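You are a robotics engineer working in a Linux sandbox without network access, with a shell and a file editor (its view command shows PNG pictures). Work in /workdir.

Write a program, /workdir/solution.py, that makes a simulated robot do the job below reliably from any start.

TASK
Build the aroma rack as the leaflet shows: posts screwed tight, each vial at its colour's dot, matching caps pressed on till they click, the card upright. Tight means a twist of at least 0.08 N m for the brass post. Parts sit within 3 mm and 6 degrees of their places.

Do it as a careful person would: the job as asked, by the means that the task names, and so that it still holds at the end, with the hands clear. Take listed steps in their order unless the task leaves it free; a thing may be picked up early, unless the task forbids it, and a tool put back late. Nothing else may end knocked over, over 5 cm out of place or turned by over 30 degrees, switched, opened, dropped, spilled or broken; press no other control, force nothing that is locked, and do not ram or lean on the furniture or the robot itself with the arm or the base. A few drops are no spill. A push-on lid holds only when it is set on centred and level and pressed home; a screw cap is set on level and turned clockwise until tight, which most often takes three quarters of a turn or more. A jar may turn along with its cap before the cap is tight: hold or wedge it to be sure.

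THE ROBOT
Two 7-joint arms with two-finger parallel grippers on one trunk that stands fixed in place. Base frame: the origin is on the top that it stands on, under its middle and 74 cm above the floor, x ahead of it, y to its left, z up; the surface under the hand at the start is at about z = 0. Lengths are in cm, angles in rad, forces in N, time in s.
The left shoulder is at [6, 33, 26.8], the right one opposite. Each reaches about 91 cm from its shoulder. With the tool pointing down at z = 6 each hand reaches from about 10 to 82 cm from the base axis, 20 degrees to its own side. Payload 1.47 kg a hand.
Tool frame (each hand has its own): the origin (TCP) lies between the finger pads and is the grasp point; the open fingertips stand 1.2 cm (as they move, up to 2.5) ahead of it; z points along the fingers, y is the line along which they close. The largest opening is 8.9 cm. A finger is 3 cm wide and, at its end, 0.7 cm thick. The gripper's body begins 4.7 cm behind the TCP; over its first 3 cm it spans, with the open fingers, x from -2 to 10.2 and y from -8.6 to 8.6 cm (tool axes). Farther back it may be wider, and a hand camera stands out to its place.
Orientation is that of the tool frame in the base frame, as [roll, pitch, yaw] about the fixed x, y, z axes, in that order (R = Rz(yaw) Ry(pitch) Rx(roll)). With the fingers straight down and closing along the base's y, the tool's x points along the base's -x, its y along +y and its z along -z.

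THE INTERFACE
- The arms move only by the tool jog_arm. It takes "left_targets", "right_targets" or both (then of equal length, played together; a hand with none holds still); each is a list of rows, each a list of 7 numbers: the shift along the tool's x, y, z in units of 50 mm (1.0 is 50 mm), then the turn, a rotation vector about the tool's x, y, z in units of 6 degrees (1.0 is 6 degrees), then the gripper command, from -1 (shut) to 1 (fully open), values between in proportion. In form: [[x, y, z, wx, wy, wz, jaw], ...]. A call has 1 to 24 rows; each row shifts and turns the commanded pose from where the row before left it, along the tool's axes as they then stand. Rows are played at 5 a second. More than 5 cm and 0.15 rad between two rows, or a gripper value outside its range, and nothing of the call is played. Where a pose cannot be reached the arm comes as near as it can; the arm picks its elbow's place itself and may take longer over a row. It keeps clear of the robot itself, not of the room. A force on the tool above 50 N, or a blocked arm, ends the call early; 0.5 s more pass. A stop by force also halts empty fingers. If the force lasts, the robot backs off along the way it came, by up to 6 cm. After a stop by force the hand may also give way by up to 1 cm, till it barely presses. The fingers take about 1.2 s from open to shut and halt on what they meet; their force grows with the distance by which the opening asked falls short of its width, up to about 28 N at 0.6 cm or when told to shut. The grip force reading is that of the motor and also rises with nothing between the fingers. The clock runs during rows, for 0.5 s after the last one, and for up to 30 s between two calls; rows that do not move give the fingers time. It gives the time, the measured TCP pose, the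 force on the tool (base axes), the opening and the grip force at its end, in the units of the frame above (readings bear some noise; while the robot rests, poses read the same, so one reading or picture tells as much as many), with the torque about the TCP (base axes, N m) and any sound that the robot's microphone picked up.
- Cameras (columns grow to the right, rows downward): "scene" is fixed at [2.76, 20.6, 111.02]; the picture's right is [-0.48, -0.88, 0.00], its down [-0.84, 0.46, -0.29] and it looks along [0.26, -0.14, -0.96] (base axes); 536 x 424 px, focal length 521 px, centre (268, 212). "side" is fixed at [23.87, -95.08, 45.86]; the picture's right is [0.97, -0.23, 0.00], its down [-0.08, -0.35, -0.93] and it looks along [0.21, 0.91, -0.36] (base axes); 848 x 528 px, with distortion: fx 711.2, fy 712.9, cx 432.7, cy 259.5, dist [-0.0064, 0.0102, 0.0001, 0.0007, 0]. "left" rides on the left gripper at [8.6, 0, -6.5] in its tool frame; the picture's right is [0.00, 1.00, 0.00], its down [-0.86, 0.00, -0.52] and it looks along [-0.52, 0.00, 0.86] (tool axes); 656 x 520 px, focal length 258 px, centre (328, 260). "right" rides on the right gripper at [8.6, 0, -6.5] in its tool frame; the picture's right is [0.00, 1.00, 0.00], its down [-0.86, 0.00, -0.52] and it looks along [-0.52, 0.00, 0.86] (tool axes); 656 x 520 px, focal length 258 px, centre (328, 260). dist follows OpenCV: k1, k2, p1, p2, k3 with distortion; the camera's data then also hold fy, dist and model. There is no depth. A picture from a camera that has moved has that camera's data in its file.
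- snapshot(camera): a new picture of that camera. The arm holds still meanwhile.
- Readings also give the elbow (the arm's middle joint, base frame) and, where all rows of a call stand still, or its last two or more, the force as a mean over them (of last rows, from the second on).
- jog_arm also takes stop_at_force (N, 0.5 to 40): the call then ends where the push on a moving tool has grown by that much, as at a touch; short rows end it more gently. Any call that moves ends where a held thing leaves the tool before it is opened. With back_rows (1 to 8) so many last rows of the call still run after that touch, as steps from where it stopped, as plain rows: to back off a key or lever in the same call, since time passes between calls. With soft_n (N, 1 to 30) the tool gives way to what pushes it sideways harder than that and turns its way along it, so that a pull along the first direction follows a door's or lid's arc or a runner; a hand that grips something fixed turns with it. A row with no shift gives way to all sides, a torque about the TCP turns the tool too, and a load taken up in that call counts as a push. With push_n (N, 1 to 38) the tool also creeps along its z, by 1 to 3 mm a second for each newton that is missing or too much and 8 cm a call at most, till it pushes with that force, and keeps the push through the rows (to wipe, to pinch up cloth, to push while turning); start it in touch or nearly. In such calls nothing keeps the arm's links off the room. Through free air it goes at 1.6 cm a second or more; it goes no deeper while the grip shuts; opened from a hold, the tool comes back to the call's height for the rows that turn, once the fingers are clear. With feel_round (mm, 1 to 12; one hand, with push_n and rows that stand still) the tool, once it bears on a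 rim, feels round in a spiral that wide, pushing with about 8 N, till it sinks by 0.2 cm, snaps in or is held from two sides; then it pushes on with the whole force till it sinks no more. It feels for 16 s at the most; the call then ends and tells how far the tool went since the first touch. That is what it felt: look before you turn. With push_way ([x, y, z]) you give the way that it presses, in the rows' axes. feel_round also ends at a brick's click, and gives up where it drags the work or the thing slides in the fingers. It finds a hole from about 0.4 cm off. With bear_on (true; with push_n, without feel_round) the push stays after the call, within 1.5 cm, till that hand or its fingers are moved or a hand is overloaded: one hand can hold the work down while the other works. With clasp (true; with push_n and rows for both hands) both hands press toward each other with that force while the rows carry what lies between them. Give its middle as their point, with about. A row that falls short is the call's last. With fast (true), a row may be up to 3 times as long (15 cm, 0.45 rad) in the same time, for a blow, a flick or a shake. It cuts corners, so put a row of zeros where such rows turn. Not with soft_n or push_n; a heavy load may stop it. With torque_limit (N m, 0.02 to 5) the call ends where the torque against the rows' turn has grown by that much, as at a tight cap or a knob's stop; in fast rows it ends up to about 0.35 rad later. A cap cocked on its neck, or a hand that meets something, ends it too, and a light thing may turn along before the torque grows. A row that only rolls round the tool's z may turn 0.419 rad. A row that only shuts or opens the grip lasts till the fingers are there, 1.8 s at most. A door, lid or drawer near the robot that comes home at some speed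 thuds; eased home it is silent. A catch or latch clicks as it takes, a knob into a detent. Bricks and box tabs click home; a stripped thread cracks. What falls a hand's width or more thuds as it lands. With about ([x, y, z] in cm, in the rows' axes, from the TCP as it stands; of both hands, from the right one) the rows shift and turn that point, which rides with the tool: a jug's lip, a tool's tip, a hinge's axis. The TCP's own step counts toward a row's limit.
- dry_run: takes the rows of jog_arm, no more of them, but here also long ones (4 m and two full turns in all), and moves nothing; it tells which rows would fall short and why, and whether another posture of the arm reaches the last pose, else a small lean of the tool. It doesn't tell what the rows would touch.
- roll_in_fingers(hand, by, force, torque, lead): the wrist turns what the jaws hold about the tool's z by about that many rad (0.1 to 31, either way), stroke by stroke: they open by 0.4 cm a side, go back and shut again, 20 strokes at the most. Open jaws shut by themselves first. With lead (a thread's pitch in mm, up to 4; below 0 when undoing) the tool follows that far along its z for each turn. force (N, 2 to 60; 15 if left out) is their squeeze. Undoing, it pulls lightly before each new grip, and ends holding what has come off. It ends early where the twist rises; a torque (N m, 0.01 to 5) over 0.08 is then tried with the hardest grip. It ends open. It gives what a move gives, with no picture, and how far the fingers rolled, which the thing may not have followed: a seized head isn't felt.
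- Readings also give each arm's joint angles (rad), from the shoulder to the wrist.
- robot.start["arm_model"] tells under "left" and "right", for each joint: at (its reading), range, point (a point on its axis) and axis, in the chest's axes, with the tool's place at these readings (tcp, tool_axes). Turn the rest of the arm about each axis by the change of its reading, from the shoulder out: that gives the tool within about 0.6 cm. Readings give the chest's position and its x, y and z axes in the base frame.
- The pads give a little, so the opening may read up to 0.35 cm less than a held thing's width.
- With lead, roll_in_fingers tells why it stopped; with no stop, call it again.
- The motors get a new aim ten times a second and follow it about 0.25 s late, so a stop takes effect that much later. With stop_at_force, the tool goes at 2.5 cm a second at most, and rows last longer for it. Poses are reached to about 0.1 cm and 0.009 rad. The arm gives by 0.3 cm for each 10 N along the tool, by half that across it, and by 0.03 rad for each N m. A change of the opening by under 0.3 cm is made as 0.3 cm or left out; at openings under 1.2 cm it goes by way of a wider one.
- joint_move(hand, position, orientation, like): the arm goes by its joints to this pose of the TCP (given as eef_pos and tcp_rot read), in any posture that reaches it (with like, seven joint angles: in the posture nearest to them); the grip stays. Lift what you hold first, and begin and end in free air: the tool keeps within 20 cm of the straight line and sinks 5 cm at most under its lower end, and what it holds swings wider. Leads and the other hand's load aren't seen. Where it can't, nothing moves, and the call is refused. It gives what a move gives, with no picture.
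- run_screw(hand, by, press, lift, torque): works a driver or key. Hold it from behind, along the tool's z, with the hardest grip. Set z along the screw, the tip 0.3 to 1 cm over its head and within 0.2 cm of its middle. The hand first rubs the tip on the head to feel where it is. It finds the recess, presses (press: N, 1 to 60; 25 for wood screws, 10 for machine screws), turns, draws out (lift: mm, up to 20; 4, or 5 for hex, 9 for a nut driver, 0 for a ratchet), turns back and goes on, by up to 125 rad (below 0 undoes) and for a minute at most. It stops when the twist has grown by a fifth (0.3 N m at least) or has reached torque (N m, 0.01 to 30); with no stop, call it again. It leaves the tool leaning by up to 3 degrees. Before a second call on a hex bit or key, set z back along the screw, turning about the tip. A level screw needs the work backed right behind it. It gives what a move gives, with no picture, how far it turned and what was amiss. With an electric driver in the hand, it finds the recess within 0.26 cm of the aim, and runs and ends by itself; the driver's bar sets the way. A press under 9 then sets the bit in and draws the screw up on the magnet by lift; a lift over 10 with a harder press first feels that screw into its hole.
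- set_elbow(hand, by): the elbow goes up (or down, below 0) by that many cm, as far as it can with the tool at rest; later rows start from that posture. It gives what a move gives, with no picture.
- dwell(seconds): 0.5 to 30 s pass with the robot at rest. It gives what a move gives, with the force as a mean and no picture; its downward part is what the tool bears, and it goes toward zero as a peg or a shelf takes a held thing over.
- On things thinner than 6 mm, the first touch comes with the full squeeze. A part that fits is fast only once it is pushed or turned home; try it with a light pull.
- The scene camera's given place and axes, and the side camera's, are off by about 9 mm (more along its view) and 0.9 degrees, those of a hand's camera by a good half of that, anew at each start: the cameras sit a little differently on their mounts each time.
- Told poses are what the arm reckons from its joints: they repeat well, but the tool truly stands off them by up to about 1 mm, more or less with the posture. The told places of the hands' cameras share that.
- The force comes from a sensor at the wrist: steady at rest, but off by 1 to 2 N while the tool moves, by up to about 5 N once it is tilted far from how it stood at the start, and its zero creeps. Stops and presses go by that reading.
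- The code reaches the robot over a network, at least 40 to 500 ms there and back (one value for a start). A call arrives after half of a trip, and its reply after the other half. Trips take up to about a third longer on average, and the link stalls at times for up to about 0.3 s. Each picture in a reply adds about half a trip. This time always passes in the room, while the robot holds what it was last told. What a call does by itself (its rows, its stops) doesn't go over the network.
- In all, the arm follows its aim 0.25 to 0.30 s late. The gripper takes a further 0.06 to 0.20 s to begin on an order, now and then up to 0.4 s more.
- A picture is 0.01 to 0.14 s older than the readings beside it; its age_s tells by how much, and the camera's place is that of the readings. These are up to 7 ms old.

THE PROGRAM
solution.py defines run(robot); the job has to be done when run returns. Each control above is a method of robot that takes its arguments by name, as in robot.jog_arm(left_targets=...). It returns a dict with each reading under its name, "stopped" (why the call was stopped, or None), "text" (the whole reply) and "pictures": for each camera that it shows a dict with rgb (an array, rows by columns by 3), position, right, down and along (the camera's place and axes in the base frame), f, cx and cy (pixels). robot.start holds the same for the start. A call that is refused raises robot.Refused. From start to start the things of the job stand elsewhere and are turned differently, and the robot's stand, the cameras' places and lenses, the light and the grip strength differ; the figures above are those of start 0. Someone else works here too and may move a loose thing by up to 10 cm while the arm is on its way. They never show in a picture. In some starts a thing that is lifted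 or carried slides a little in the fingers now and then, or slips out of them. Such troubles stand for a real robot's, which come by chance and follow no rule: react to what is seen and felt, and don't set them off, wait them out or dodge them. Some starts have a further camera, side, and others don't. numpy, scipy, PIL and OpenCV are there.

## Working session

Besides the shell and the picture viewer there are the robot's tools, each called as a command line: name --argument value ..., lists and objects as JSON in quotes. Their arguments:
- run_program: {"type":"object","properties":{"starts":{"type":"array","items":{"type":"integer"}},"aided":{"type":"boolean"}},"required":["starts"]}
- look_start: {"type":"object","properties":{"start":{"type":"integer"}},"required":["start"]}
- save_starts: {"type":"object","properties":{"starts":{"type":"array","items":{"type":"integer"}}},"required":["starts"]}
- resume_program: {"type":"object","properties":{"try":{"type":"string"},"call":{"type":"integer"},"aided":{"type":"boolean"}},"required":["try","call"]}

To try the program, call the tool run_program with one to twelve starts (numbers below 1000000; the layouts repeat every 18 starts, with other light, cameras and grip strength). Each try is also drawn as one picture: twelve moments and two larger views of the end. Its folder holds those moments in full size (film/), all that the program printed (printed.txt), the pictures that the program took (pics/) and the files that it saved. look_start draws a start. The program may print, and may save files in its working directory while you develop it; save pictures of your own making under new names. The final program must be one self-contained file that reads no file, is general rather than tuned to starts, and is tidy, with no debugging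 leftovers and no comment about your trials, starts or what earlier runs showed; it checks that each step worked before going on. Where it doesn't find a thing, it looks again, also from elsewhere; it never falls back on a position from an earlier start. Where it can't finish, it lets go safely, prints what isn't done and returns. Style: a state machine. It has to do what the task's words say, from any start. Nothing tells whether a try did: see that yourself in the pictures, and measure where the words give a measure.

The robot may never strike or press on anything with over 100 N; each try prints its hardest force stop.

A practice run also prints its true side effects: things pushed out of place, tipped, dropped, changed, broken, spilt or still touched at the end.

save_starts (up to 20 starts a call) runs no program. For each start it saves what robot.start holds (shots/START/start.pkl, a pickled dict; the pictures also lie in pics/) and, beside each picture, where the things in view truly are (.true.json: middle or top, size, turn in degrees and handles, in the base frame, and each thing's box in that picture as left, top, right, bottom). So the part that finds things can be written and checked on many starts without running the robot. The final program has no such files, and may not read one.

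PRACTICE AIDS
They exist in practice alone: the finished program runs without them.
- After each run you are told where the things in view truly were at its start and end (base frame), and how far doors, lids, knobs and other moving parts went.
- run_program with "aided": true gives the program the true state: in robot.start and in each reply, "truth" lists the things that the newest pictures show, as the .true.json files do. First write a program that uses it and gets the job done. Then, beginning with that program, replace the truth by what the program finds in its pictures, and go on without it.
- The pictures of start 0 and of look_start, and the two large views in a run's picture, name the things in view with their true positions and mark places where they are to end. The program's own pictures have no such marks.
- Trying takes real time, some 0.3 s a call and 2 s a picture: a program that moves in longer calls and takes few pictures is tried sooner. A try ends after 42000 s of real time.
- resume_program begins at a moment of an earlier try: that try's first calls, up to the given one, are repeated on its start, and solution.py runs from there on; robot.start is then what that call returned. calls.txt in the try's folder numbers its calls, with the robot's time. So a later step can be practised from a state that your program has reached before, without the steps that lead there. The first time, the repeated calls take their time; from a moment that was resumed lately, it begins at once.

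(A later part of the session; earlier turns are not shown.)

```bash
cd /workdir && cat src/h_eyes.py src/f_see.py
```

```text
# ---------------------------------------------------------------------------------------------
# Looking
# ---------------------------------------------------------------------------------------------

CAMERA, SIGHT = np.array([8.6, 0, -6.5]), unit([-0.27, 0, 0.96])
# Where the right hand looks over its half of the table (x, y, yaw in degrees); the left mirrors it.
SURVEY = ((32, -36, 0), (28, -46, 90), (26, -18, -90), (24, -8, 0), (42, -12, 0), (30, -10, 100))
# Places on the right that the survey shows badly or not at all; those on the left mirror them.
NOOKS = ((2, -20), (4, -46), (-6, -32), (14, -52), (12, -24), (12, 0), (34, -52), (54, -20), (54, 0))
# From which sides each camera looks at the base to be calibrated (yaw, pitch, roll in degrees).
CALIBRATION = ((-100, 22, 0), (-100, -22, 0), (0, 0, 25), (0, 0, -25), (100, 22, 0), (100, -22, 0))
# From which merit on a part counts as seen, and as seen beyond doubt.
SURE, CLEAR = 0.4, 0.8
SHIFTS = symmetric(*np.arange(0.55, 10.5, 0.55))


def camera_pose(picture):
    axes = np.array([picture["right"], picture["down"], picture["along"]], float).T
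    return pose(picture["position"], Rotation.from_matrix(axes).as_matrix())


def aimed_at(point, rotation, distance):
    return pose(point - rotation @ (CAMERA + distance * SIGHT), rotation)


class Eyes:
    """Takes pictures with the hand cameras and keeps the world's poses true to them."""

    def __init__(self, body):
        self.body, self.planner, self.world = body, body.planner, body.planner.world
        self.mounts = {hand: np.eye(4) for hand in HANDS}
        self.tool_from_camera = {hand: inverse(camera_pose(body.reading["pictures"][hand])) @ body.tool(hand)
                                 for hand in HANDS}

    def snap(self, hand):
        picture = self.body.robot.snapshot(camera=hand)["pictures"][hand]
        told = camera_pose(picture)
        return View(picture, told, hand, told @ self.tool_from_camera[hand], self.body.opening(hand), self.mounts)

    def visit(self, hands, tools, costs):
        """Takes a picture from the cheapest of the tool poses that a hand gets to; gives [view] or []."""
        body, tools, options = self.body, np.array(tools), []
        apart = [np.linalg.norm(tools[:, :3, 3] - place, axis=1) - 3 for place in body.barred]
        free = np.flatnonzero(np.min([*self.planner.hand_gaps(tools, OPEN), *apart], 0) > 1.9)
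        free = free[np.argsort(np.asarray(costs)[free], kind="stable")[:40]]
        for hand in hands if len(free) else ():
            postures, strain = self.planner.postures(hand, tools[free, None], OPEN)
            effort = 0.1 * np.abs(postures - body.posture(hand)).max(1) + 0.4 * body.is_parked(hand)
            options += [(cost, hand, tools[index], posture) for cost, index, posture
                        in zip(strain + effort + np.asarray(costs)[free], free, postures) if cost < np.inf]
        for _, hand, tool, posture in sorted(options, key=lambda option: option[0])[:2]:
            try:
                body.reach(hand, tool, posture, OPEN)
            except NoWay as trouble:
                note("visit", trouble)
                continue
            return [self.snap(hand)]
        note("no view", hands, tools[0, :3, 3])
        return []

    def survey(self, hand, lean=-15):
        side, views = 1 if hand == "right" else -1, []
        for x, y, yaw in SURVEY:
            tools = [pose((x, (y + inward) * side, 24), tool_down(yaw * side * DEG, lean * DEG))
                     for inward in (0, 4, 8, 12)]
            views += self.visit([hand], tools, 0.1 * np.arange(4))
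        return views

    def calibrate(self, views):
        """Finds how the cameras sit on the hands by looking at the base from many sides."""
        world, close = self.world, []
        target = apply(world.base.pose, (ROW_X, 0, BASE[2]))
        for hand in sorted(HANDS, key=self.body.is_parked):
            bearing = heading(target - self.planner.arms[hand].foot)
            for yaw, pitch, roll in CALIBRATION:
                tools = [aimed_at(target, tool_down(bearing + (yaw + swing) * DEG, pitch * share * DEG,
                                                    roll * share * DEG), distance)
                         for distance, share, swing in itertools.product((18, 22), (1, 0.6), (0, 20, -20))]
                close += self.visit([hand], tools, 0.1 * np.arange(len(tools)))
        frame, doubt = world.base.pose, doubt_of(1, 0.6, 0.06, 0.05)
        for _ in range(3):
            frame = fit(OUTLINES["base"], frame, views + close, doubt, WIDE, calibrate=MOUNT_DOUBT)
        score = merit(world.base, frame, close or views, [])
        note("calibrated", score, len(close), *[np.r_[m[:3, 3], turn_vector(m[:3, :3]) / DEG] for m in self.mounts.values()],
             part=world.base, frame=frame)
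        if score < 0.6:
            self.mounts.update({hand: np.eye(4) for hand in HANDS})
            raise Trouble("the cameras could not be calibrated")
        world.set_base(frame)
        self.confirm(world.base, close or views)

    def look_at(self, point, earlier=(), without=(), axis=None, distances=(15, 19, 24), normal=None):
        """A close, unhindered view of the point from another side than the earlier views.

        If they are given, it looks across the axis, and onto a face with that normal.
        """
        tools = np.array([aimed_at(point, tool_down(yaw * DEG, pitch * DEG), distance) for distance in distances
                          for yaw in range(0, 360, 30) for pitch in (-30, -15, 0, 15)])
        eyes = (tools @ (*CAMERA, 1))[:, :3]
        sights = unit(eyes - point)
        costs = 0.04 * np.linalg.norm(eyes - point, axis=1) + 2 * np.maximum(0, 0.85 - sights[:, 2])
        for view in earlier:
            costs += 3 * np.maximum(0, 0.7 - np.linalg.norm(sights - unit(view.frame[:3, 3] - point), axis=1))
        if axis is not None:
            costs += 2 * np.abs(sights @ axis)
        if normal is not None:
            costs += 6 * np.maximum(0, 0.5 - np.abs(sights @ normal))
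        around = point + np.vstack([np.zeros(3), 1.5 * np.eye(3)[:2], -1.5 * np.eye(3)[:2]])
        solids = [solid for solid in self.world.things(without) + self.world.frame + self.world.room()
                  if solid.distance(point) < 25]
        costs += [0.6 * np.any([solid.hides(around, eye) for solid in solids] or [[False]], 0).sum() for eye in eyes]
        return self.visit(HANDS, tools, costs)

    def study(self, part):
        """Looks closely at a part from two sides and fits it afresh; tells whether it is there."""
        views, fallen, axis = [], is_fallen(part), part.pose[:3, 2]
        if part.kind == "cap":
            axis = unit(np.cross(EZ, axis))
        for _ in range(2):
            views += self.look_at(middle_of(part), views, [part], axis if fallen else None)
        if fallen and views:
            part.pose = best_fallen(part, [part.pose], views, self.world, self.world.things([part]))
        self.review(views, [part])
        return bool(views) and (self.confirm(part, views) or self.detect([part], views, middle_of(part)))

    def appearance(self, part):
        """The part's outline and what may hide it; base and rail count as one once they are joined."""
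        world = self.world
        if part is world.base and world.rail.seat is not None:
            return OUTLINES["rack"], world.things([world.base, world.rail])
        if part is world.card and world.slot_near(part.pose) is None:
            return OUTLINES["dotted card"], world.things([part])
        return OUTLINES[part.kind], world.things([part])

    def fitted(self, part, frame, views):
        """Fits a resting part from the given pose: how well that holds, and the pose found."""
        outline, hiders = self.appearance(part)
        if part.kind == "card" and self.world.slot_near(frame) is not None:
            return fit_card_in_slot(self.world.slot_near(frame), views, hiders)
        if part.kind not in PAINTED:
            loose = tilt(frame) > 0.7 * DEG
            doubt = doubt_of(0.3, 0.05 if loose else 0.005, 0.01 if loose else 0.0005, 0.03)
            frame = fit(outline, frame, views, doubt, hiders=hiders)
            if part is self.world.card:
                frame = laid_flat(frame, self.world)
        elif is_fallen(part):
            frame = fit_lying(outline, frame, middle_of(part, frame), views, NEAR, hiders, 0.02, 0.01)
        else:
            frame = fit(outline, frame, views, doubt_of(0.4, 0.005, 0.003, 1e-3), hiders=hiders)
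        return merit(part, frame, views, hiders, outline), frame

    def refit(self, part, views):
        """Fits a resting part again from where it was: how well that holds, and its pose.

        Base and rail still fit fairly well after a shift along their length, so such shifts are tried too.
        """
        score, frame = self.fitted(part, part.pose, views)
        if part.kind in ("base", "rail") and SURE / 3 < score < CLEAR:
            other = max((self.fitted(part, frame @ pose(shift * EX), views) for shift in SHIFTS),
                        key=lambda found: found[0])
            if other[0] > max(SURE, score + 0.06):
                return other
        return score, frame

    def confirm(self, part, views, least=SURE):
        """Moves a resting part to where the views show it; tells whether it is about where it was."""
        score, frame = self.refit(part, views)
        note("confirm", part.name, score, frame[:3, 3] - part.pose[:3, 3], part=part, frame=frame)
        moved = length(middle_of(part, frame) - middle_of(part))
        if score > least:
            self.world.place(part, frame)
        return score > least and moved < 1.5

    def in_view(self, part, views):
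        """How much of the part's outline the views should show."""
        (outline, hiders), farthest = self.appearance(part), 28 + 0.5 * SHAPES[part.kind][0].half[0]
        return max([len(outline.seen(part.pose, view, hiders)[0]) / len(outline.points) for view in views
                    if length(view.frame[:3, 3] - middle_of(part)) < farthest], default=0)

    def review(self, views, without):
        """Brings the board and the loose parts up to date that the views show well; notes those that are gone."""
        world = self.world
        if views:
            world.board = fit(OUTLINES["board"], world.board, views, doubt_of(0.03, 1e-3, 1e-4, 3e-4), CLOSE,
                              hiders=world.things())
        for part in world.parts:
            if part not in without and part.pose is not None and part.seat is None and self.in_view(part, views) > 0.45:
                score, frame = self.refit(part, views)
                if score > SURE:
                    world.place(part, frame)
                elif score < SURE / 2:
                    note("doubt", part.name, score, part=part, frame=part.pose)
                    part.doubted = True

    def detect(self, parts, views, around=None, fallen=True):
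        """Searches the views for parts of one kind, all over or around a point; tells whether all were found."""
        world, kind = self.world, parts[0].kind
        top = TopView() if around is None else patch_around(around, 16 + SHAPES[kind][0].half[0])
        for part in parts:
            if part.pose is not None:
                part.last = middle_of(part)
            world.place(part, None)
        if kind not in PAINTED:
            finder = {"base": find_base, "rail": find_rail, "card": find_card}[kind]
            world.place(parts[0], finder(views, world, top))
        else:
            frames = find_standing(parts, views, world, top)
            found = allot(parts, frames, views, world)
            for group in [parts] if kind == "post" else [[part] for part in parts]:
                if fallen and (kind == "post" or found.get(group[0], (0,))[0] < 0.55):
                    frames += find_fallen(group, views, world, top)
            for part, (score, frame) in (allot(parts, frames, views, world) if fallen else found).items():
                note("detect", part.name, score, frame[:3, 3], part=part, frame=frame) if score < 0.55 or len(parts) == 1 else None
                world.place(part, frame if score > SURE else None)
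                part.doubted = score < 0.55
        return all(part.pose is not None for part in parts)

    def seek(self, part):
        """Looks for a part: where it was last, then all over the table, then in every nook."""
        last, views = part.last if part.pose is None else middle_of(part), []
        if last is not None:
            last = np.array([*last[:2], 1.5])
            for distances in ((26, 30), (26, 30), (23, 28, 33)):
                views += self.look_at(last, views, [part], distances=distances)
                if len(views) > 1 and self.detect([part], views, last):
                    return
            for hand in sorted(HANDS, key=self.body.is_parked):
                views = self.survey(hand, -5)
                if views and self.detect([part], views):
                    return
        side = 1 if part.kind in ("cap", "card") else -1
        for x, y in [(x, y * mirror) for mirror in (side, -side) for x, y in NOOKS]:
            point = np.array([x, y, 1.0])
            views = self.look_at(point, distances=(22, 28, 34))
            views += self.look_at(point, views, distances=(22, 28, 34))
            if views and self.detect([part], views, point):
                return
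        raise Hopeless(f"the {part.name} is nowhere to be seen")


# ---------------------------------------------------------------------------------------------
# Pictures, and fitting the parts' outlines to their edges
# ---------------------------------------------------------------------------------------------

CHANNEL_WEIGHTS = np.array([1.0, 1.5, 1.5], np.float32)
CLEAR_EDGE = 2.0
# Each colour's hue in degrees, and the chroma from which it stands out from wood and board.
HUES = {"red": (23, 9), "yellow": (93, 24), "green": (150, 3), "purple": (-50, 6)}
# How far, in cm, one round after the other of a fit looks for edges.
CLOSE = (0.15, 0.1, 0.06, 0.05, 0.05)
NEAR = (0.4, 0.3, 0.2) + CLOSE
WIDE = (1.2, 1.0, 0.8, 0.6, 0.5) + NEAR


def finger_solids(opening):
    """What the gripper hides of its own camera's picture, in the tool frame."""
    tip, pad = reach_of_tips(opening), opening / 2
    solids = [box((8.0, 30, 6), z=-10.5)]
    for side in (-1, 1):
        solids += [box((3.3, 0.95, 2.0), 0, side * (pad + 0.35), tip - 1.85),
                   box((3.5, 1.6, 4.0), 0, side * (pad + 0.65), tip - 5.3),
                   box((4.2, 6.5, 5.0), 0, side * (pad + 2.6), tip - 8.9)]
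    return solids


class View:
    """A hand camera's picture; mounts holds what is known of how each camera sits off its place."""

    def __init__(self, picture, told, hand, tool, opening, mounts):
        self.told, self.hand, self.tool, self.mounts = told, hand, tool, mounts
        self.focus = float(picture["f"])
        self.centre = np.array([picture["cx"], picture["cy"]], float) - 0.5
        rgb = cv2.GaussianBlur(np.asarray(picture["rgb"])[:, :, :3].astype(np.float32) / 255, (0, 0), 0.7)
        self.lab = cv2.cvtColor(rgb, cv2.COLOR_RGB2Lab) * CHANNEL_WEIGHTS
        self.warmth = np.log((rgb[..., 0] + rgb[..., 1] + 0.06) / (2 * rgb[..., 2] + 0.06)).astype(np.float16)
        self.size, self.known = np.array(rgb.shape[1::-1]), {}
        self.fingers = [solid.moved(tool) for solid in finger_solids(opening)]
        pixels = np.mgrid[:self.size[0]:8, :self.size[1]:8].T
        rays = np.dstack([(pixels - self.centre) / self.focus, np.ones(pixels.shape[:2])])
        clear = self.shows(apply(self.frame, 40 * rays.reshape(-1, 3)), border=-1).reshape(pixels.shape[:2])
        self.clear = cv2.erode(clear.astype(np.float32), None)

    @property
    def frame(self):
        return self.told @ self.mounts[self.hand]

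    def likeness(self, colour):
        """How much each pixel looks like the colour, from 0 to 1."""
        if colour not in self.known:
            self.known[colour] = (255 * np.clip(np.min(self.colour_tests(colour), 0), 0, 1) + 0.5).astype(np.uint8)
        return self.known[colour] * np.float32(1 / 255)

    def colour_tests(self, colour):
        """Images that all reach 1 where a pixel has the colour; a dot's is judged against what is around it."""
        light, a, b = cv2.split(self.lab / CHANNEL_WEIGHTS)
        warmth = self.warmth.astype(np.float32)
        if colour == "warm":
            return [warmth + 0.3]
        if colour == "brass":
            usual = np.median(warmth[::8, ::8][(self.clear > 0) & (b[::8, ::8] > np.percentile(b[::8, ::8], 30))])
            return [(warmth - usual - 0.12) / 0.3, (b - 1.3 * np.abs(a)) / 5]
        if colour == "speckled":
            return [np.sqrt(np.abs(cv2.cornerMinEigenVal(light, 7))) / 2 - 0.25]
        if colour == "black":
            return [(7 - b) / 4, (b + 14) / 4, (8 - np.abs(a)) / 4, (62 - light) / 15]
        hue, least = HUES[colour.split()[0]]
        cos, sin = math.cos(hue * DEG), math.sin(hue * DEG)
        if colour.endswith("dot"):
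            a, b = (channel - cv2.blur(channel, (25, 25)) for channel in (a, b))
            return [(a * cos + b * sin - np.abs(b * cos - a * sin) - 3) / 6]
        return [(a * cos + b * sin - 1.5 * np.abs(b * cos - a * sin) - least) / 10]

    def project(self, points):
        local = apply(inverse(self.frame), points)
        return self.centre + self.focus * local[..., :2] / np.maximum(local[..., 2:], 0.1)

    def shows(self, points, solids=(), border=4):
        pixels, eye = self.project(points), self.frame[:3, 3]
        shown = ((pixels > border) & (pixels < self.size - 1 - border)).all(-1)
        for solid in near_sight((*solids, *self.fingers), points[shown], eye) if shown.any() else ():
            shown[shown] = ~solid.hides(points[shown], eye)
        return shown

    @staticmethod
    def read(image, pixels):
        """The image's values at a two-dimensional array of pixels."""
        return cv2.remap(image, pixels.astype(np.float32), None, cv2.INTER_LINEAR, borderMode=cv2.BORDER_REPLICATE)

    def edges(self, points, tangents, reach):
        """Looks across each stretch of outline: its normal, and the offset and strength of the edge."""
        pixels = self.project(points)
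        along = unit(self.project(points + 0.01 * tangents) - pixels)
        across = along[:, ::-1] * (1, -1)
        steps = np.arange(-math.ceil(reach) - 2, math.ceil(reach) + 2.1, 0.5)
        line = pixels[:, None] + steps[:, None] * across[:, None]
        profile = sum(self.read(self.lab, line + shift * along[:, None]) for shift in (-1.2, 0, 1.2)) / 3
        slope = np.linalg.norm(profile[:, 4:] - profile[:, :-4], axis=-1) / 2
        before, middle, after = slope[:, :-2], slope[:, 1:-1], slope[:, 2:]
        offsets = steps[3:-3] + 0.25 * (after - before) / np.maximum(2 * middle - before - after, 1e-6)
        strength = middle ** 2 / (middle ** 2 + CLEAR_EDGE ** 2) * np.sqrt(middle / (slope.max(1)[:, None] + 1e-6))
        strength *= (middle >= before) & (middle > after)
        best = np.argmax(strength * np.exp(-(steps[3:-3] / reach) ** 2), 1)
        rows = np.arange(len(points))
        return across, np.clip(offsets[rows, best], -reach - 1, reach + 1), strength[rows, best]


class Outline:
    """The edges of a shape, as points with tangents; those of round sides depend on the eye."""

    def __init__(self, solids, spacing):
        self.solids, self.spacing = solids, spacing
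        self.points, self.tangents, self.sides = np.zeros((0, 3)), np.zeros((0, 3)), []

    def add(self, points, tangents):
        self.points = np.vstack([self.points, points])
        self.tangents = np.vstack([self.tangents, np.broadcast_to(tangents, np.shape(points))])
        return self

    def spread(self, start, end):
        count = max(1, round(length(end - start) / self.spacing))
        return start + (np.arange(count)[:, None] + 0.5) / count * (end - start)

    def line(self, start, end):
        start, end = np.array(start, float), np.array(end, float)
        return self.add(self.spread(start, end), unit(end - start))

    def rectangle(self, size, x, y, z):
        corners = np.array([(-1, -1, 0), (1, -1, 0), (1, 1, 0), (-1, 1, 0)]) * (size[0] / 2, size[1] / 2, 0)
        for start, end in zip(corners, np.roll(corners, 1, 0)):
            self.line(start + (x, y, z), end + (x, y, z))
        return self

    def uprights(self, size):
        for x, y in itertools.product((-size[0] / 2, size[0] / 2), (-size[1] / 2, size[1] / 2)):
            self.line((x, y, 0), (x, y, size[2]))
        return self.rectangle(size, 0, 0, 0)

    def circles(self, radius, xs, y, z):
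        count = max(10, round(2 * math.pi * radius / min(self.spacing, 0.45)))
        outward = np.array([level(angle) for angle in np.arange(count) * 2 * math.pi / count])
        for x in xs:
            self.add(radius * outward + (x, y, z), np.cross(EZ, outward))
        return self

    def drum(self, radius, low, high, ends=(0, 1)):
        self.sides.append((radius, self.spread(low * EZ, high * EZ)))
        for end in ends:
            self.circles(radius, [0], 0, (low, high)[end])
        return self

    def joined(self, other, shift):
        """This outline together with another, which is shifted."""
        both = Outline(self.solids + [solid.moved(pose(shift)) for solid in other.solids], self.spacing)
        return both.add(self.points, self.tangents).add(other.points + shift, other.tangents)

    def seen(self, frame, view, hiders=()):
        """The points and tangents, in the base frame, that the view shows of the shape."""
        points, tangents = [self.points], [self.tangents]
        eye = apply(inverse(frame), view.frame[:3, 3])
        for radius, axis in self.sides:
            if length(eye[:2]) > 1.5 * radius:
                for side in (-1, 1):
                    points.append(axis + radius * level(heading(eye) + side * math.acos(radius / length(eye[:2]))))
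                    tangents.append(np.tile(EZ, (len(axis), 1)))
        points, tangents = apply(frame, np.vstack(points)), np.vstack(tangents) @ frame[:3, :3].T
        shown = view.shows(points, [*hiders, *(solid.moved(frame) for solid in self.solids)])
        return points[shown], tangents[shown]


def board_outline():
    outline = Outline([], 1.0).rectangle(BOARD, 0, 0, BOARD_TOP)
    for x, y in BOARD_RINGS:
        outline.circles(RING_RADIUS, [x], y, BOARD_TOP + RING_HEIGHT)
    return outline


def dotted_card_outline():
    outline = Outline(SHAPES["card"], 0.3).rectangle(CARD, 0, 0, CARD[2]).uprights(CARD)
    outward = np.array([turn(EY * angle * DEG) @ EX for angle in range(0, 360, 36)])
    for dot, face in itertools.product(CARD_DOTS, (1, -1)):
        outline.add(dot * (face, face, 1) + CARD_DOT_RADIUS * outward, np.cross(EY, outward))
    return outline


OUTLINES = {
    "board": board_outline(),
    "base": Outline(SHAPES["base"], 0.8).rectangle(BASE, 0, 0, BASE[2])
    .circles(HOLE_RADIUS, ROW_X + HOLES, ROW_Y, BASE[2]).circles(DOT_RIM_RADIUS, ROW_X + HOLES, DOT_Y, DOT_Z)
    .circles(DOT_RADIUS, ROW_X + HOLES, DOT_Y, DOT_Z).rectangle(HOLDER, SLOT_X, ROW_Y, BASE[2] + HOLDER[2]),
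    "rail": Outline(SHAPES["rail"], 0.6).rectangle(RAIL, 0, 0, RAIL[2]).circles(HOLE_RADIUS, HOLES, 0, RAIL[2])
    .circles(PIN_HOLE_RADIUS, (-PIN_HOLE_X, PIN_HOLE_X), 0, RAIL[2]),
    "card": Outline(SHAPES["card"], 0.3).rectangle(CARD, 0, 0, CARD[2]).uprights(CARD),
    "dotted card": dotted_card_outline(),
    "post": Outline(SHAPES["post"], 0.2).drum(POST_RADIUS, 0, POST_SHOULDER)
    .drum(PIN_RADIUS, POST_SHOULDER, PIN_TOP, []).circles(0.2, [0], 0, POST_LENGTH),
    "vial": Outline(SHAPES["vial"], 0.2).drum(VIAL_RADIUS, *BAND).drum(STOPPER_RADIUS, *STOPPER),
    "cap": Outline(SHAPES["cap"], 0.2).drum(CAP_RADIUS, 0, CAP_RIM),
    "open cap": Outline(SHAPES["cap"], 0.2).drum(CAP_RADIUS, 0, CAP_RIM).circles(CAP_BORE, [0], 0, 0)}
OUTLINES["rack"] = OUTLINES["base"].joined(OUTLINES["rail"], (ROW_X, ROW_Y, BASE[2] + POST_SHOULDER))


def fit(outline, frame, views, doubt, reaches=NEAR, pivot=None, hiders=(), calibrate=None):
    """Moves an outline onto the edges in the views; gives its pose.

    doubt says how far the pose may be off along and about the axes of the pivot.  With calibrate,
    the doubt of the cameras' mounts, these are corrected as well.
    """
    pivot = pose(frame[:3, 3]) if pivot is None else pivot
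    mounts = views[0].mounts
    hands = sorted({view.hand for view in views}) if calibrate is not None else []
    prior = np.concatenate([doubt] + [calibrate] * len(hands)) ** -2.0
    total = np.concatenate([np.zeros(6)] + [[*mounts[h][:3, 3], *turn_vector(mounts[h][:3, :3])] for h in hands])
    in_pivot = inverse(pivot) @ frame
    for distance in reaches:
        normal, pull = np.diag(prior), -prior * total
        for view in views:
            points, tangents = outline.seen(frame, view, hiders)
            if len(points) < 4:
                continue
            camera = view.frame
            local = apply(inverse(camera), points)
            reach = float(np.clip(distance * view.focus / local[:, 2].mean(), 1.5, 20))
            across, offsets, strength = view.edges(points, tangents, reach)
            slope = np.column_stack([across, -(across * local[:, :2]).sum(1) / local[:, 2]])
            slope *= view.focus / local[:, 2:]
            turned = slope @ camera[:3, :3].T @ pivot[:3, :3]
            rows = np.zeros((len(points), len(prior)))
            rows[:, :6] = np.hstack([turned, np.cross(apply(inverse(pivot), points) - total[:3], turned)])
            if hands:
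                first = 6 + 6 * hands.index(view.hand)
                rows[:, first:first + 6] = -np.hstack([slope, np.cross(local, slope)])
            weights = strength / (1 + (2 * offsets / reach) ** 2) / (0.6 * reach) ** 2
            normal += rows.T @ (weights[:, None] * rows)
            pull += rows.T @ (weights * offsets)
        total = total + np.linalg.solve(normal, pull)
        frame = pivot @ twist(total[:6]) @ in_pivot
        for index, hand in enumerate(hands, 1):
            mounts[hand] = twist(total[6 * index:6 * index + 6])
    return frame


def support(outline, frame, views, hiders=()):
    """How well edges bear out the outline, from 0 to 1, and in how many whole views' worth."""
    found, count = 0.0, 0
    for view in views:
        points, tangents = outline.seen(frame, view, hiders)
        if len(points) >= 4:
            _, offsets, strength = view.edges(points, tangents, 2.0)
            found += (strength * np.exp(-offsets ** 2 / 2)).sum()
            count += len(points)
    return found / max(count, 1), count / len(outline.points)
```

```bash
cd /workdir && cat src/g_find.py
```

```text
# ---------------------------------------------------------------------------------------------
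# Finding the parts in pictures
# ---------------------------------------------------------------------------------------------

TABLE_LOW, TABLE_HIGH = np.array([-14.0, -68.0]), np.array([76.0, 70.0])
PIN_CONTRAST, HOLLOW_SHADE, FILLING = 12.0, 0.16, np.linspace(1.2, 4.0, 6)
# Steps along, up and about a fallen part from which it is fitted again.
RESTARTS = np.array([(x, 0, z, 0, lean, 0) for x, z, lean in (
    (0, 0, 0), (0.6, 0, 0), (-0.6, 0, 0), (0, 0.6, 0), (0, -0.6, 0), (0, 0, 0.25), (0, 0, -0.25))], float)
# Heights of the card's middle dot with slopes of its row of dots in degrees: as it lies, and as it stands or leans.
DOT_ROWS = [(height, 0) for height in (0.3, 1.4, 3.4, 6.0, 9.0, 12.5)] + [
    (floor + CARD_DOTS[2, 2] * math.sin(slope * DEG), slope) for floor in (0.5, 2.7) for slope in (90, 70, 45)]
MOUNT_DOUBT = np.array([0.3, 0.3, 0.8, 0.01, 0.01, 0.01])
# Radius, lower and upper end of the coloured stretch of the round parts.
PAINTED = {"post": (POST_RADIUS, 0, POST_SHOULDER), "vial": (VIAL_RADIUS, *BAND), "cap": (CAP_RADIUS, 0, CAP_RIM)}


class TopView:
    """A patch of the table as a grid, on which pictures are laid out as if seen from above."""

    def __init__(self, low=TABLE_LOW, high=TABLE_HIGH, step=0.15):
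        self.low, self.step = np.maximum(low, TABLE_LOW), step
        axes = [np.arange(a, max(b, a + 1), step) for a, b in zip(self.low, np.minimum(high, TABLE_HIGH))]
        self.points = np.stack(np.meshgrid(*axes, [0.0], indexing="ij"), -1)[:, :, 0].astype(np.float32)

    def lay(self, view, image, height):
        """The image on the grid at that height, and how much each cell of it is worth."""
        frame = view.frame.astype(np.float32)
        offsets = self.points - frame[:3, 3]
        offsets[..., 2] += height
        local = cv2.transform(offsets, frame[:3, :3].T)
        pixels = view.centre.astype(np.float32) + view.focus * local[..., :2] / np.maximum(local[..., 2:], 0.1)
        steepness = -offsets[..., 2] / np.sqrt(np.einsum("ijk,ijk->ij", offsets, offsets))
        worth = view.read(view.clear, pixels / 8) * np.clip(5 * (steepness - 0.5), 0, 1)
        return view.read(image, pixels), worth * cv2.inRange(pixels, (4, 4), tuple(view.size - 5.0)) / 255

    def edge_field(self, views, height):
        """The edges that the views agree on at that height, as doubled angles of their normals."""
        field, total = 0.0, 0.0
        for view in views:
            lab, worth = self.lay(view, view.lab, height)
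            dx, dy = (cv2.Sobel(lab, -1, *order, scale=1 / 8) for order in ((0, 1), (1, 0)))
            xx, yy, xy = ((a * b).sum(-1) for a, b in ((dx, dx), (dy, dy), (dx, dy)))
            field = field + np.dstack([xx - yy, 2 * xy]) * (worth / (xx + yy + 1.5 ** 2))[..., None]
            total = total + worth
        return field / np.maximum(total, min(len(views), 1.5))[..., None]

    def match(self, field, outline, yaw=0.0):
        """For each cell, how well the edges follow a flat outline that is centred on it."""
        cells = np.round((outline.points @ turn(EZ * yaw).T)[:, :2] / self.step).astype(int)
        angles = 2 * (np.arctan2(outline.tangents[:, 1], outline.tangents[:, 0]) + yaw)
        half = np.abs(cells).max(0)
        result = 0.0
        for channel, weights in enumerate((np.cos(angles), np.sin(angles))):
            kernel = np.zeros(2 * half + 1, np.float32)
            np.add.at(kernel, tuple((cells + half).T), -weights / len(cells))
            result = result + cv2.filter2D(field[..., channel], -1, kernel, borderType=cv2.BORDER_CONSTANT)
        return result

    def rings(self, field, radius):
        return self.match(field, Outline([], 0.1).circles(radius, [0], 0, 0))

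    def peaks(self, scores, count, apart=1.2, least=0.0):
        size = 2 * round(apart / self.step) + 1
        tops = (scores >= cv2.dilate(scores, np.ones((size, size), np.uint8))) & (scores > least)
        return self.points[tops][np.argsort(-scores[tops])[:count]].astype(float)

    def read(self, scores, points):
        cells = ((points[..., :2] - self.low) / self.step)[..., ::-1].astype(np.float32)
        return cv2.remap(scores, cells, None, cv2.INTER_LINEAR)

    def rows(self, combs, count, yaws):
        """Poses at which rows of five circles, given as (ring scores, sideways offset), fit best."""
        middles = self.peaks(combs[0][0], 60)
        if not len(middles):
            return []
        along = np.array([level(yaw) for yaw in yaws])
        scores = np.mean([np.sqrt(np.maximum(self.read(cv2.dilate(rings, None), middles[:, None] + x * along
                                                       + y * np.cross(EZ, along)), 0))
                          for rings, y in combs for x in HOLES], 0)
        return [(scores[index].max(), flat_pose(*middles[index], yaws[scores[index].argmax()]))
                for index in np.argsort(-scores.max(1))[:count]]

    def colour_map(self, views, colour, height):
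        """How much the views agree on seeing the colour at that height over each cell."""
        agreed, total = 0.0, 0.0
        for view in views:
            layer, worth = self.lay(view, view.likeness(colour), height)
            agreed, total = agreed + layer * worth, total + worth
        return agreed / np.maximum(total, 0.7)


def patch_around(point, reach):
    return TopView(point[:2] - reach, point[:2] + reach)


def middle_of(part, frame=None):
    frame = part.pose if frame is None else frame
    return apply(frame, EZ * HEIGHTS[part.kind] / 2)


def is_fallen(part):
    return part.kind in PAINTED and abs(part.pose[2, 2]) < 0.97


def nearest_views(views, point, count, hiders=()):
    views = [view for view in views if view.shows(point[None], hiders, 12)[0]]
    return sorted(views, key=lambda view: length(view.frame[:3, 3] - point))[:count]


def doubt_of(shift, rise, lean, spin):
    return np.array([shift, shift, rise, lean, lean, spin])


def fit_lying(outline, frame, middle, views, reaches, hiders=(), rise=0.3, lean=0.15):
    """Fits a round part that lies on its side, or leans on a low edge."""
    pivot = flat_pose(*middle, heading(frame[:3, 2]))
    return fit(outline, frame, views, np.array([0.6, 0.6, rise, 1e-3, lean, 0.25]), reaches, pivot, hiders)


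def colour_share(part, frame, views, hiders=(), colour=None):
    """How much of the part's coloured stretch has its colour, if the part were at that pose."""
    radius, low, high = PAINTED[part.kind]
    outward = np.array([level(angle) for angle in np.arange(16) * math.pi / 8])
    shares = np.array([0.2, 0.4, 0.6, 0.8])
    points = (radius * outward + np.multiply.outer(low + shares * (high - low), EZ)[:, None]).reshape(-1, 3)
    normals = np.tile(outward, (4, 1))
    if part.kind != "vial":
        points = np.vstack([points, 0.7 * radius * outward + high * EZ, 0.7 * radius * outward])
        normals = np.vstack([normals, np.tile(EZ, (16, 1)), np.tile(-EZ, (16, 1))])
    points, normals, found = apply(frame, points), normals @ frame[:3, :3].T, []
    for view in views:
        shown = view.shows(points, hiders) & ((unit(view.frame[:3, 3] - points) * normals).sum(1) > 0.25)
        if shown.any():
            image = view.likeness(colour or part.colour or "brass")
            found += list(view.read(image, view.project(points[shown])[None])[0])
    return float(np.mean(found)) if len(found) >= 4 else None


def find_board(views):
    """Matches the board's edges and rings; beyond its end lies warmer wood, unlike beyond the table's."""
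    top, outline = TopView(step=0.25), Outline([], 1.0).rectangle(BOARD, 0, 0, BOARD_TOP)
    field, warmth = top.edge_field(views, BOARD_TOP), cv2.blur(top.colour_map(views, "warm", BOARD_TOP), (9, 90))
    rings = cv2.dilate(top.rings(top.edge_field(views, BOARD_TOP + RING_HEIGHT), RING_RADIUS), None, iterations=2)
    beyond, within = (top.read(warmth, top.points - (BOARD[1] / 2 + step) * EY) for step in (2.5, -2.5))
    likely = (np.abs(top.points[..., 0] - 33) < 14) & (np.abs(top.points[..., 1]) < 20)
    scores = {}
    for yaw in np.arange(-6, 6.1, 0.5) * DEG:
        ringed = sum(top.read(rings, top.points + turn(EZ * yaw) @ (x, y, 0)) for x, y in BOARD_RINGS)
        scores[yaw] = likely * (top.match(field, outline, yaw) + 0.2 * ringed + np.minimum(beyond - within, 0.04))
    yaw = max(scores, key=lambda angle: scores[angle].max())
    note("board", scores[yaw].max(), np.where(np.abs(top.points[..., 1] - top.points.reshape(-1, 3)[scores[yaw].argmax()][1]) > 3, scores[yaw], 0).max())
    frame = flat_pose(*top.points.reshape(-1, 3)[scores[yaw].argmax()], yaw)
    frame = fit(outline, frame, views, doubt_of(0.5, 1e-3, 1e-4, 0.01))
    return frame if support(outline, frame, views)[0] > 0.15 else None


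def settle_board(guess, views):
    """The board's pose in calibrated views: fitted from the guess and from a new search, whichever holds better."""
    outline, doubt = OUTLINES["board"], doubt_of(0.5, 1e-3, 1e-4, 0.01)
    fits = [fit(outline, frame, views, doubt, reaches)
            for frame, reaches in ((guess, WIDE), (find_board(views), NEAR)) if frame is not None]
    return max(fits, key=lambda frame: support(outline, frame, views)[0])


def find_base(views, world, top):
    """Looks in each view by itself, so that the cameras need not be calibrated yet."""
    guesses, outline = [], OUTLINES["base" if world.rail.seat is None else "rack"]
    for view in views:
        field = top.edge_field([view], BASE[2] + 0.5)
        dots, yaws = top.rings(field, 0.8), np.arange(360) * DEG
        if world.rail.seat is None:
            rows = top.rows([(top.rings(field, HOLE_RADIUS), 0.0), (dots, DOT_Y - ROW_Y)], 2, yaws)
        else:
            rows = [(score, frame @ flat_pose(x, 0, 0, yaw) @ pose((0, ROW_Y - DOT_Y, 0)))
                    for score, frame in top.rows([(dots, 0.0)], 1, yaws) for x in HOLES[1:4] for yaw in (0, math.pi)]
        guesses += [(score, frame, view) for score, frame in rows]
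    found = []
    for _, frame, view in sorted(guesses, key=lambda guess: -guess[0])[:5 if world.rail.seat is None else 18]:
        frame = fit(outline, frame @ pose((-ROW_X, -ROW_Y, 0.5)), [view], doubt_of(1.0, 0.6, 0.06, 0.05))
        score, amount = support(outline, frame, [view])
        if score > 0.45 and amount > 0.4 and dot_colours(frame, [view]):
            found.append((score * min(amount, 0.8), frame))
    return max(found, key=lambda entry: entry[0])[1] if found else None


def dot_colours(base, views):
    """The colours of the dots, from the plain end of the base to its card slot; None if unclear."""
    ring = np.array([0.35 * level(angle) for angle in range(6)])
    points = apply(base, (ring + np.array([(ROW_X + x, DOT_Y, DOT_Z) for x in HOLES])[:, None]).reshape(-1, 3))
    table = np.zeros((5, 5))
    for view in views:
        shown = view.shows(points)
        for index, colour in enumerate(COLOURS):
            values = view.read(view.likeness(colour), view.project(points)[None])[0] * shown
            table[:, index] += values.reshape(5, -1).mean(1)
    rows, columns = linear_sum_assignment(-table)
    return [COLOURS[index] for index in columns] if np.sort(table[rows, columns])[1] > 0.4 else None


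def bedded(part, frame, world):
    """A flat part's pose, with the fit's small errors of height and tilt taken out."""
    under = apply(frame, COVERS[part.kind][:, :3]) - COVERS[part.kind][:, 3:] * EZ
    floors, floor = world.floor(under), float(world.floor(frame[:3, 3]))
    if floors.max() == floor and np.abs(under[:, 2] - floor).max() < 0.4:
        return pose((*frame[:2, 3], floor), align(frame[:3, 2], EZ) @ frame[:3, :3])
    return shifted(frame, max(0.0, (floors - under[:, 2]).max()) * EZ)


def find_rail(views, world, top):
    """Looks in all views together, then in each by itself, which also finds a rail that leans on something."""
    outline, hiders, found = OUTLINES["rail"], world.things([world.rail]), []
    pockets = apply(world.base.pose, [(ROW_X + x, ROW_Y, 0) for x in HOLES])
    free = np.all([np.linalg.norm((top.points - pocket)[..., :2], axis=-1) > 1.5 for pocket in pockets], 0)
    starts = [(world.base.pose @ world.free_seats(world.rail)[0], views)]
    aloft = BOARD_TOP + BASE[2] + POST_LENGTH * np.arange(1, 5) / 4 if any(post.done for post in world.posts) else []
    for group in [views] + [[view] for view in nearest_views(views, top.points.mean((0, 1)), 4)]:
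        for floor in [BOARD_TOP, 0.4, 0.0, 2.0, BOARD_TOP + BASE[2], *aloft]:
            rings = top.rings(top.edge_field(group, floor + RAIL[2]), HOLE_RADIUS) * (free | (floor in aloft))
            rows = top.rows([(rings, 0.0)], 2, np.arange(180) * DEG)
            starts += [(shifted(frame, floor * EZ), group) for _, frame in rows]
        while starts:
            frame, seen_in = starts.pop()
            near = nearest_views(views, frame[:3, 3], 5) or views
            if seen_in is not views:
                frame = fit(outline, frame, seen_in, doubt_of(1.0, 1.0, 0.1, 0.05), WIDE[2:], hiders=hiders)
            frame = fit(outline, frame, near, doubt_of(1.0, 0.4, 0.05, 0.05), hiders=hiders)
            score, amount = support(outline, frame, near, hiders)
            sunk = bedded(world.rail, frame, world)[2, 3] - frame[2, 3] > 0.5
            found.append((0.0 if sunk else score * min(1, amount / 0.6), frame))
        score, frame = max(found, key=lambda entry: entry[0])
        if score > 0.7:
            break
    return bedded(world.rail, frame, world) if score > 0.45 else None


def fit_card_in_slot(slot, views, hiders, across=0.06):
    """Fits the card in a slot, in which it has play to lean: how well that holds, and its pose."""
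    doubt, found = np.array([0.15, across, 0.02, 0.05, 0.003, 0.012]), []
    for angle in symmetric(0, 2.5, 5):
        frame = fit(OUTLINES["card"], slot @ pose(rotation=turn(EX * angle * DEG)), views, doubt, NEAR, slot, hiders)
        score, amount = support(OUTLINES["card"], frame, views, hiders)
        found.append((score * min(1, amount / 0.3), frame))
    return max(found, key=lambda entry: entry[0])


def find_card(views, world, top):
    """Looks for the card upright in its stand or its slot, and else wherever it may have fallen."""
    hiders, found = world.things([world.card]), [(0.0, None)]
    for slot, least in zip(world.card_slots(), (0.35, 0.45)):
        near = nearest_views(views, apply(slot, 7 * EZ), 4)
        score, frame = fit_card_in_slot(slot, near, hiders) if near else (0.0, None)
        found += [(score, frame)] if score > least else []
    if max(score for score, _ in found) < 0.55:
        found += find_fallen_card(views, world, top)
    return max(found, key=lambda entry: entry[0])[1]


def dot_rows(view, top):
    """Where the view shows the card's row of dots, as (score, pose at the middle dot with z along the row)."""
    yaws, rows = np.arange(0, 360, 4) * DEG, []
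    for height, slope in DOT_ROWS:
        ways = np.array([level(yaw) * math.cos(slope * DEG) + EZ * math.sin(slope * DEG) for yaw in yaws])
        steps = np.multiply.outer(CARD_DOTS[:, 2] - CARD_DOTS[2, 2], ways)
        maps = [cv2.blur(top.colour_map([view], colour + " dot", height + step[0, 2]), (3, 3))
                for colour, step in zip(HUES, steps)]
        middles = top.peaks(maps[2], 8, 0.5, 0.1)
        if len(middles):
            scores = np.mean([np.sqrt(top.read(image, middles[:, None] + step)) for image, step in zip(maps, steps)], 0)
            middle, way = np.unravel_index(scores.argmax(), scores.shape)
            rows.append((scores.max(), axis_pose(middles[middle] + height * EZ, ways[way])))
    return [row for row in rows if row[0] > 0.5]


def count_dots(frame, views, hiders):
    """How many of the card's coloured dots the views show where the pose puts them."""
    found = set()
    for view in views:
        face = np.sign((view.frame[:3, 3] - frame[:3, 3]) @ frame[:3, 1])
        points = apply(frame, CARD_DOTS * (face, face, 1))
        for colour, pixel, shown in zip(HUES, view.project(points), view.shows(points, hiders)):
            if shown and view.read(view.likeness(colour + " dot"), pixel[None, None])[0, 0] > 0.5:
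                found.add(colour)
    return len(found)


def find_fallen_card(views, world, top):
    """Poses, as (score, pose), of a card that lies, leans or stands free.

    The leaflet shows such dots too, but a card fitted to those would hang in the air.
    """
    outline, hiders, starts, found = OUTLINES["dotted card"], world.things([world.card]), [], []

    def hovering(frame):
        return clearance(world.ground() + hiders, place_spheres(frame[None], COVERS["card"]))[0]

    rows = [(score, row, view) for view in views for score, row in dot_rows(view, top)]
    for _, row, view in sorted(rows, key=lambda entry: -entry[0])[:8]:
        for spin, pitch in itertools.product(range(0, 360, 20), symmetric(0, 15, 35)):
            frame = row @ pose(rotation=turn(EZ * spin * DEG) @ turn(EX * pitch * DEG)) @ pose(-CARD_DOTS[2])
            if unit(view.frame[:3, 3] - row[:3, 3]) @ frame[:3, 1] > 0.2:
                frame = fit(outline, frame, [view], doubt_of(1.0, 1.5, 0.15, 0.1), WIDE[2:], pose(row[:3, 3]), hiders)
                score, amount = support(outline, frame, [view], hiders)
                starts.append((score * min(1, amount / 0.35) * (hovering(frame) < 3.0), frame, view))
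    for _, frame, view in sorted(starts, key=lambda entry: -entry[0])[:40]:
        pivot = pose(apply(frame, CARD_DOTS[2]))
        near = nearest_views(views, pivot[:3, 3], 4) or [view]
        frame = fit(outline, frame, near, doubt_of(0.5, 0.5, 0.05, 0.03), NEAR, pivot, hiders)
        score, amount = support(outline, frame, near, hiders)
        found.append((score * min(1, amount / 0.35) * (count_dots(frame, near, hiders) > 1), frame))
    return [(score, laid_flat(frame, world)) for score, frame in found if score > 0.45 and hovering(frame) < 1.2]


def laid_flat(frame, world):
    """The card's pose, with the fit's small errors taken out where it lies flat on something."""
    under = apply(frame, COVERS["card"][:, :3] - CARD[1] / 2 * EY)
    floor = world.floor(under).max()
    if np.abs(under[:, 2] - floor).max() > 0.25:
        return frame
    return pose((*frame[:2, 3], floor + CARD[1] / 2), align(frame[:3, 1], EZ) @ frame[:3, :3])


def pin_evidence(frame, views, hiders):
    """Above zero if a thin pin stands out where the post's pose puts it, below if none does."""
    axis, found = apply(frame, np.outer(np.linspace(POST_SHOULDER + 0.3, PIN_TOP + 0.1, 6), EZ)), []
    for view in views:
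        across = unit(np.cross(frame[:3, 2], view.frame[:3, 3] - axis[0]))
        points = axis[:, None] + np.outer((-0.6, -0.25, 0, 0.25, 0.6), across)
        shown = view.shows(points.reshape(-1, 3), [*hiders, SHAPES["post"][0].moved(frame)]).reshape(-1, 5).all(1)
        lab = view.read(view.lab, view.project(points))[shown]
        found += list(np.linalg.norm(lab[:, 1:4, None] - lab[:, None, ::4], axis=-1).min(2).mean(1) / PIN_CONTRAST - 1)
    return sum(found) / (len(found) + 4)


def filling_evidence(frame, views, hiders):
    """Above zero if the speckled filling is where the vial's pose puts it, below if it is not."""
    points, found = apply(frame, np.outer(FILLING, EZ)), []
    for view in views:
        speckles = view.read(view.likeness("speckled"), view.project(points)[None])[0]
        found += list(2 * speckles[view.shows(points, hiders)] - 1)
    return sum(found) / (len(found) + 4)


def hollow_evidence(frame, views, hiders):
    """Above zero if the cap's dark hollow and its plain top are where the pose puts them, below if not."""
    outward, found = np.array([level(angle) for angle in np.arange(20) * math.pi / 10]), []
    for view in views:
        sight = view.frame[:3, 3] - apply(frame, EZ * CAP_HEIGHT / 2)
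        facing = unit(sight) @ frame[:3, 2]
        end = EZ * (CAP_HEIGHT - 0.07 if facing > 0 else 0.07)
        points = apply(frame, outward[:, None] * [[CAP_BORE + 0.12], [CAP_BORE - 0.2]] + end)
        shown = view.shows(points.reshape(-1, 3), hiders).reshape(-1, 2).all(1)
        if shown.sum() > 10 and abs(facing) > 0.3 and length(sight) < 32:
            rim, inside = view.read(view.lab, view.project(points))[shown, :, 0].T + 8
            found.append(-facing * np.clip(np.median(np.log(rim / inside)) / HOLLOW_SHADE - 1, -0.6, 1.5))
    return sum(found) / (len(found) + 0.2)


END_EVIDENCE = {"post": pin_evidence, "vial": filling_evidence, "cap": hollow_evidence}


def end_for_end(part, frame):
    """The round part's pose with its ends swapped about the middle of its coloured stretch."""
    return frame @ pose(EZ * (CAP_HEIGHT if part.kind == "cap" else sum(PAINTED[part.kind][1:])), turn(EY * math.pi))


def merit(part, frame, views, hiders, outline=None, by_colour=False):
    """How well the views bear out that the part is at that pose, from 0 to 1.

    Glare or shade may hide a colour, so clear edges count without it, unless parts are told apart by colour.
    """
    score, amount = support(outline or OUTLINES[part.kind], frame, views, hiders)
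    if part.kind in PAINTED:
        share = colour_share(part, frame, views, hiders)
        score *= min(1, max(0.7 if share is None else share / 0.4, 0 if by_colour else (score - 0.4) / 0.25))
    if part.kind == "cap":
        score *= np.clip(0.9 + 0.1 * frame[2, 2] + 2 * hollow_evidence(frame, views, hiders), 0.1, 1)
    return score * min(1, amount / 0.3)


def colour_spots(part, views, world, top, heights):
    """The places, each at one of the heights over the floor, where the views agree best on the part's colour."""
    floor, layers = world.floor(top.points), []
    for height in heights:
        scores = top.colour_map(views, part.colour or "brass", floor + height)
        if part.colour == "black":
            scores = scores - cv2.GaussianBlur(scores, (0, 0), 2.5 / top.step)
        layers.append(cv2.GaussianBlur(scores, (0, 0), 0.7 / top.step) - 0.02 * (height - heights[0]))
    spots = top.peaks(np.max(layers, 0), 30, 1.0, 0.15)
    if not len(spots):
        return spots
    best = np.argmax([top.read(layer, spots[None])[0] for layer in layers], 0)
    return free_spots(spots, world, [part], np.array(heights)[best])


def free_spots(spots, world, parts, height):
    """The spots, raised to that height over the floor, that nothing else is known to take up."""
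    spots = spots * (1, 1, 0) + np.multiply.outer(world.floor(spots) + height, EZ)
    solids = [solid for part in world.parts if part not in parts for solid in part.solids()]
    return spots[np.min([solid.distance(spots) for solid in solids + world.room() + world.frame], 0) > 0.3]


def find_standing(parts, views, world, top):
    """Poses at which round parts of one kind may stand; a cap may do so on its head."""
    kind, hiders = parts[0].kind, world.things(parts)
    radius, low, high = PAINTED[kind]
    rings = top.rings(top.edge_field(views, world.floor(top.points) + high), radius)
    spots = list(free_spots(top.peaks(rings, 40, 1.0, 0.15), world, parts, high)[:3 + len(parts)])
    spots += [spot for part in parts for spot in colour_spots(part, views, world, top, [(low + high) / 2])[:3]]
    if kind == "vial":
        spots = list(free_spots(apply(world.board, [(*cup, 0) for cup in BOARD_CUPS]), world, parts, high)) + spots
    starts = [flat_pose(*spot[:2], float(world.floor(spot))) for spot in spots]
    frames = []
    for start in starts + [world.base.pose @ seat for part in parts for seat in world.free_seats(part)]:
        near = nearest_views(views, apply(start, high * EZ), 4)
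        if near and all(length(frame[:3, 3] - start[:3, 3]) > 0.6 for frame in frames):
            frames.append(fit(OUTLINES[kind], start, near, doubt_of(0.6, 0.02, 0.01, 1e-3), NEAR, hiders=hiders))
    return frames + [end_for_end(parts[0], frame) for frame in frames if kind == "cap"]


def fallen_guesses(part, spot, views, world):
    """Poses about the spot, lying or leaning, that put the part's colours where the views show them."""
    radius, low, high = PAINTED[part.kind]
    middle, colour = (low + high) / 2, part.colour or "brass"
    inside = [(x - middle, y) for x in np.linspace(low + 0.2, high - 0.2, 5) for y in (0.2 - radius, radius - 0.2)]
    around = [(x, 1.75 * y) for x, y in inside] + [(low - middle - 0.7, y) for y in (-0.5, 0, 0.5)]
    pin = [(high - middle + x, 0) for x in (0.4, 0.9) if part.kind == "post"]
    probes = [(colour, 1.0, inside + pin), (colour, -0.6, around)]
    if part.kind == "vial":
        probes.append(("speckled", 0.6, [(x - middle, y) for x in FILLING for y in (-0.5, 0.5)]))
    axes = np.array([level(yaw * DEG) * math.cos(lean * DEG) + EZ * math.sin(lean * DEG)
                     for lean in (0, 15, -15, 30, -30, 48, -48) for yaw in range(0, 360, 12)])
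    centres = spot + np.mgrid[-1.2:1.3:0.3, -1.2:1.3:0.3, -0.5:0.6:0.5].reshape(3, -1).T
    ends = centres[:, None, None] + np.array([[-middle], [high - middle]]) * axes[:, None]
    hover = (ends[..., 2] - world.floor(ends)).min(-1) - radius * np.hypot(axes[:, 0], axes[:, 1])
    scores = np.minimum(hover + 0.45, 0) - 0.03 * np.abs(hover) - 0.08 * np.abs(axes[:, 2])
    for view in views:
        across = unit(np.cross(axes, view.frame[:3, 3] - spot))
        for name, weight, places in probes:
            offsets = view.project(spot + np.array(places) @ np.stack([axes, across], 1)) - view.project(spot)
            values = view.read(view.likeness(name), view.project(centres)[:, None] + offsets.reshape(-1, 2))
            scores += weight / len(views) * values.reshape(*scores.shape, -1).mean(-1)
    best, chosen, alike = scores.max(0), [], 0.82 if part.kind == "cap" else 0.95
    for index in np.argsort(-best):
        if best[index] > best.max() - 0.15 and all(abs(axes[index] @ axes[other]) < alike for other in chosen):
            chosen.append(index)
    return [axis_pose(centres[scores[:, index].argmax()] - middle * axes[index], axes[index]) for index in chosen[:12]]


def rested(part, frame, world):
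    """The pose in which a round part that lies about there comes to rest on table, board and base."""
    stations = np.linspace(0, HEIGHTS[part.kind], 29)
    radii = np.max([np.where(stations <= 2 * solid.half[2] + 0.15, solid.half[0], 0) for solid in SHAPES[part.kind]], 0)
    stations -= HEIGHTS[part.kind] / 2
    middle, along = middle_of(part, frame), level(heading(frame[:3, 2]))
    leans = np.arange(-36, 36.1, 0.5) * DEG
    floors = world.floor(middle + np.outer(stations, along))
    heights = (floors + np.outer(1 / np.cos(leans), radii) - np.outer(np.sin(leans), stations)).max(1)
    best = np.argmin(heights + np.sin(leans) * (radii ** 2 @ stations) / (radii ** 2).sum())
    axis = along * math.cos(leans[best]) + EZ * math.sin(leans[best])
    return axis_pose(np.array([*middle[:2], heights[best]]) + stations[0] * axis, axis)


def best_fallen(part, starts, views, world, hiders):
    """Fits a fallen part from several guesses, at rest on the floor and free, and keeps the pose that explains most."""
    outline, centre = OUTLINES["open cap" if part.kind == "cap" else part.kind], EZ * sum(PAINTED[part.kind][1:]) / 2

    def fits(frame):
        options = [(rested(part, frame, world), 0.04)] + [(frame, 0.3)] * (len(views) > 1)
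        return [fit_lying(outline, start, apply(start, centre), views, NEAR, hiders, rise, rise / 2)
                for start, rise in options]

    def evidence(frame):
        score, amount = support(outline, frame, views, hiders)
        hover = middle_of(part, frame)[2] - middle_of(part, rested(part, frame, world))[2]
        return ((score - 0.3) * amount / len(views) + 0.18 * END_EVIDENCE[part.kind](frame, views, hiders)
                - 0.06 * min(abs(hover), 1) + 0.4 * min(hover + 0.1, 0))

    frame = max([found for start in starts for found in fits(start)], key=evidence)
    if support(outline, frame, views, hiders)[0] > 0.3:
        pivot = flat_pose(*apply(frame, centre), heading(frame[:3, 2]))
        starts = [pivot @ twist(step) @ inverse(pivot) @ frame for step in RESTARTS]
        frame = max([frame] + [found for start in starts for found in fits(start)], key=evidence)
    other = max(fits(end_for_end(part, frame)), key=evidence)
    return other if evidence(other) > evidence(frame) + 0.02 else frame


def find_fallen(parts, views, world, top):
    """Poses at which round parts of one kind and colour may lie or lean."""
    part, hiders, frames = parts[0], world.things(parts), []
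    for spot in colour_spots(part, views, world, top, PAINTED[part.kind][0] + np.arange(4.0))[:4 + 2 * len(parts)]:
        near = nearest_views(views, spot, 4)
        if near:
            frames.append(best_fallen(part, fallen_guesses(part, spot, near, world), near, world, hiders))
    return frames


def allot(parts, frames, views, world):
    """Gives each part the pose that suits it best, if any does; no two parts share a place."""
    hiders = world.things(parts)
    options = [(merit(part, frame, nearest_views(views, middle_of(part, frame), 4, hiders), hiders, by_colour=True),
                part, frame) for part in parts for frame in frames]
    found = {}
    for score, part, frame in sorted(options, key=lambda option: -option[0]):
        apart = all(length(middle_of(part, frame) - middle_of(other, found[other][1])) > 1.4 for other in found)
        if score > 0.1 and part not in found and apart:
            found[part] = score, frame
    return found
```

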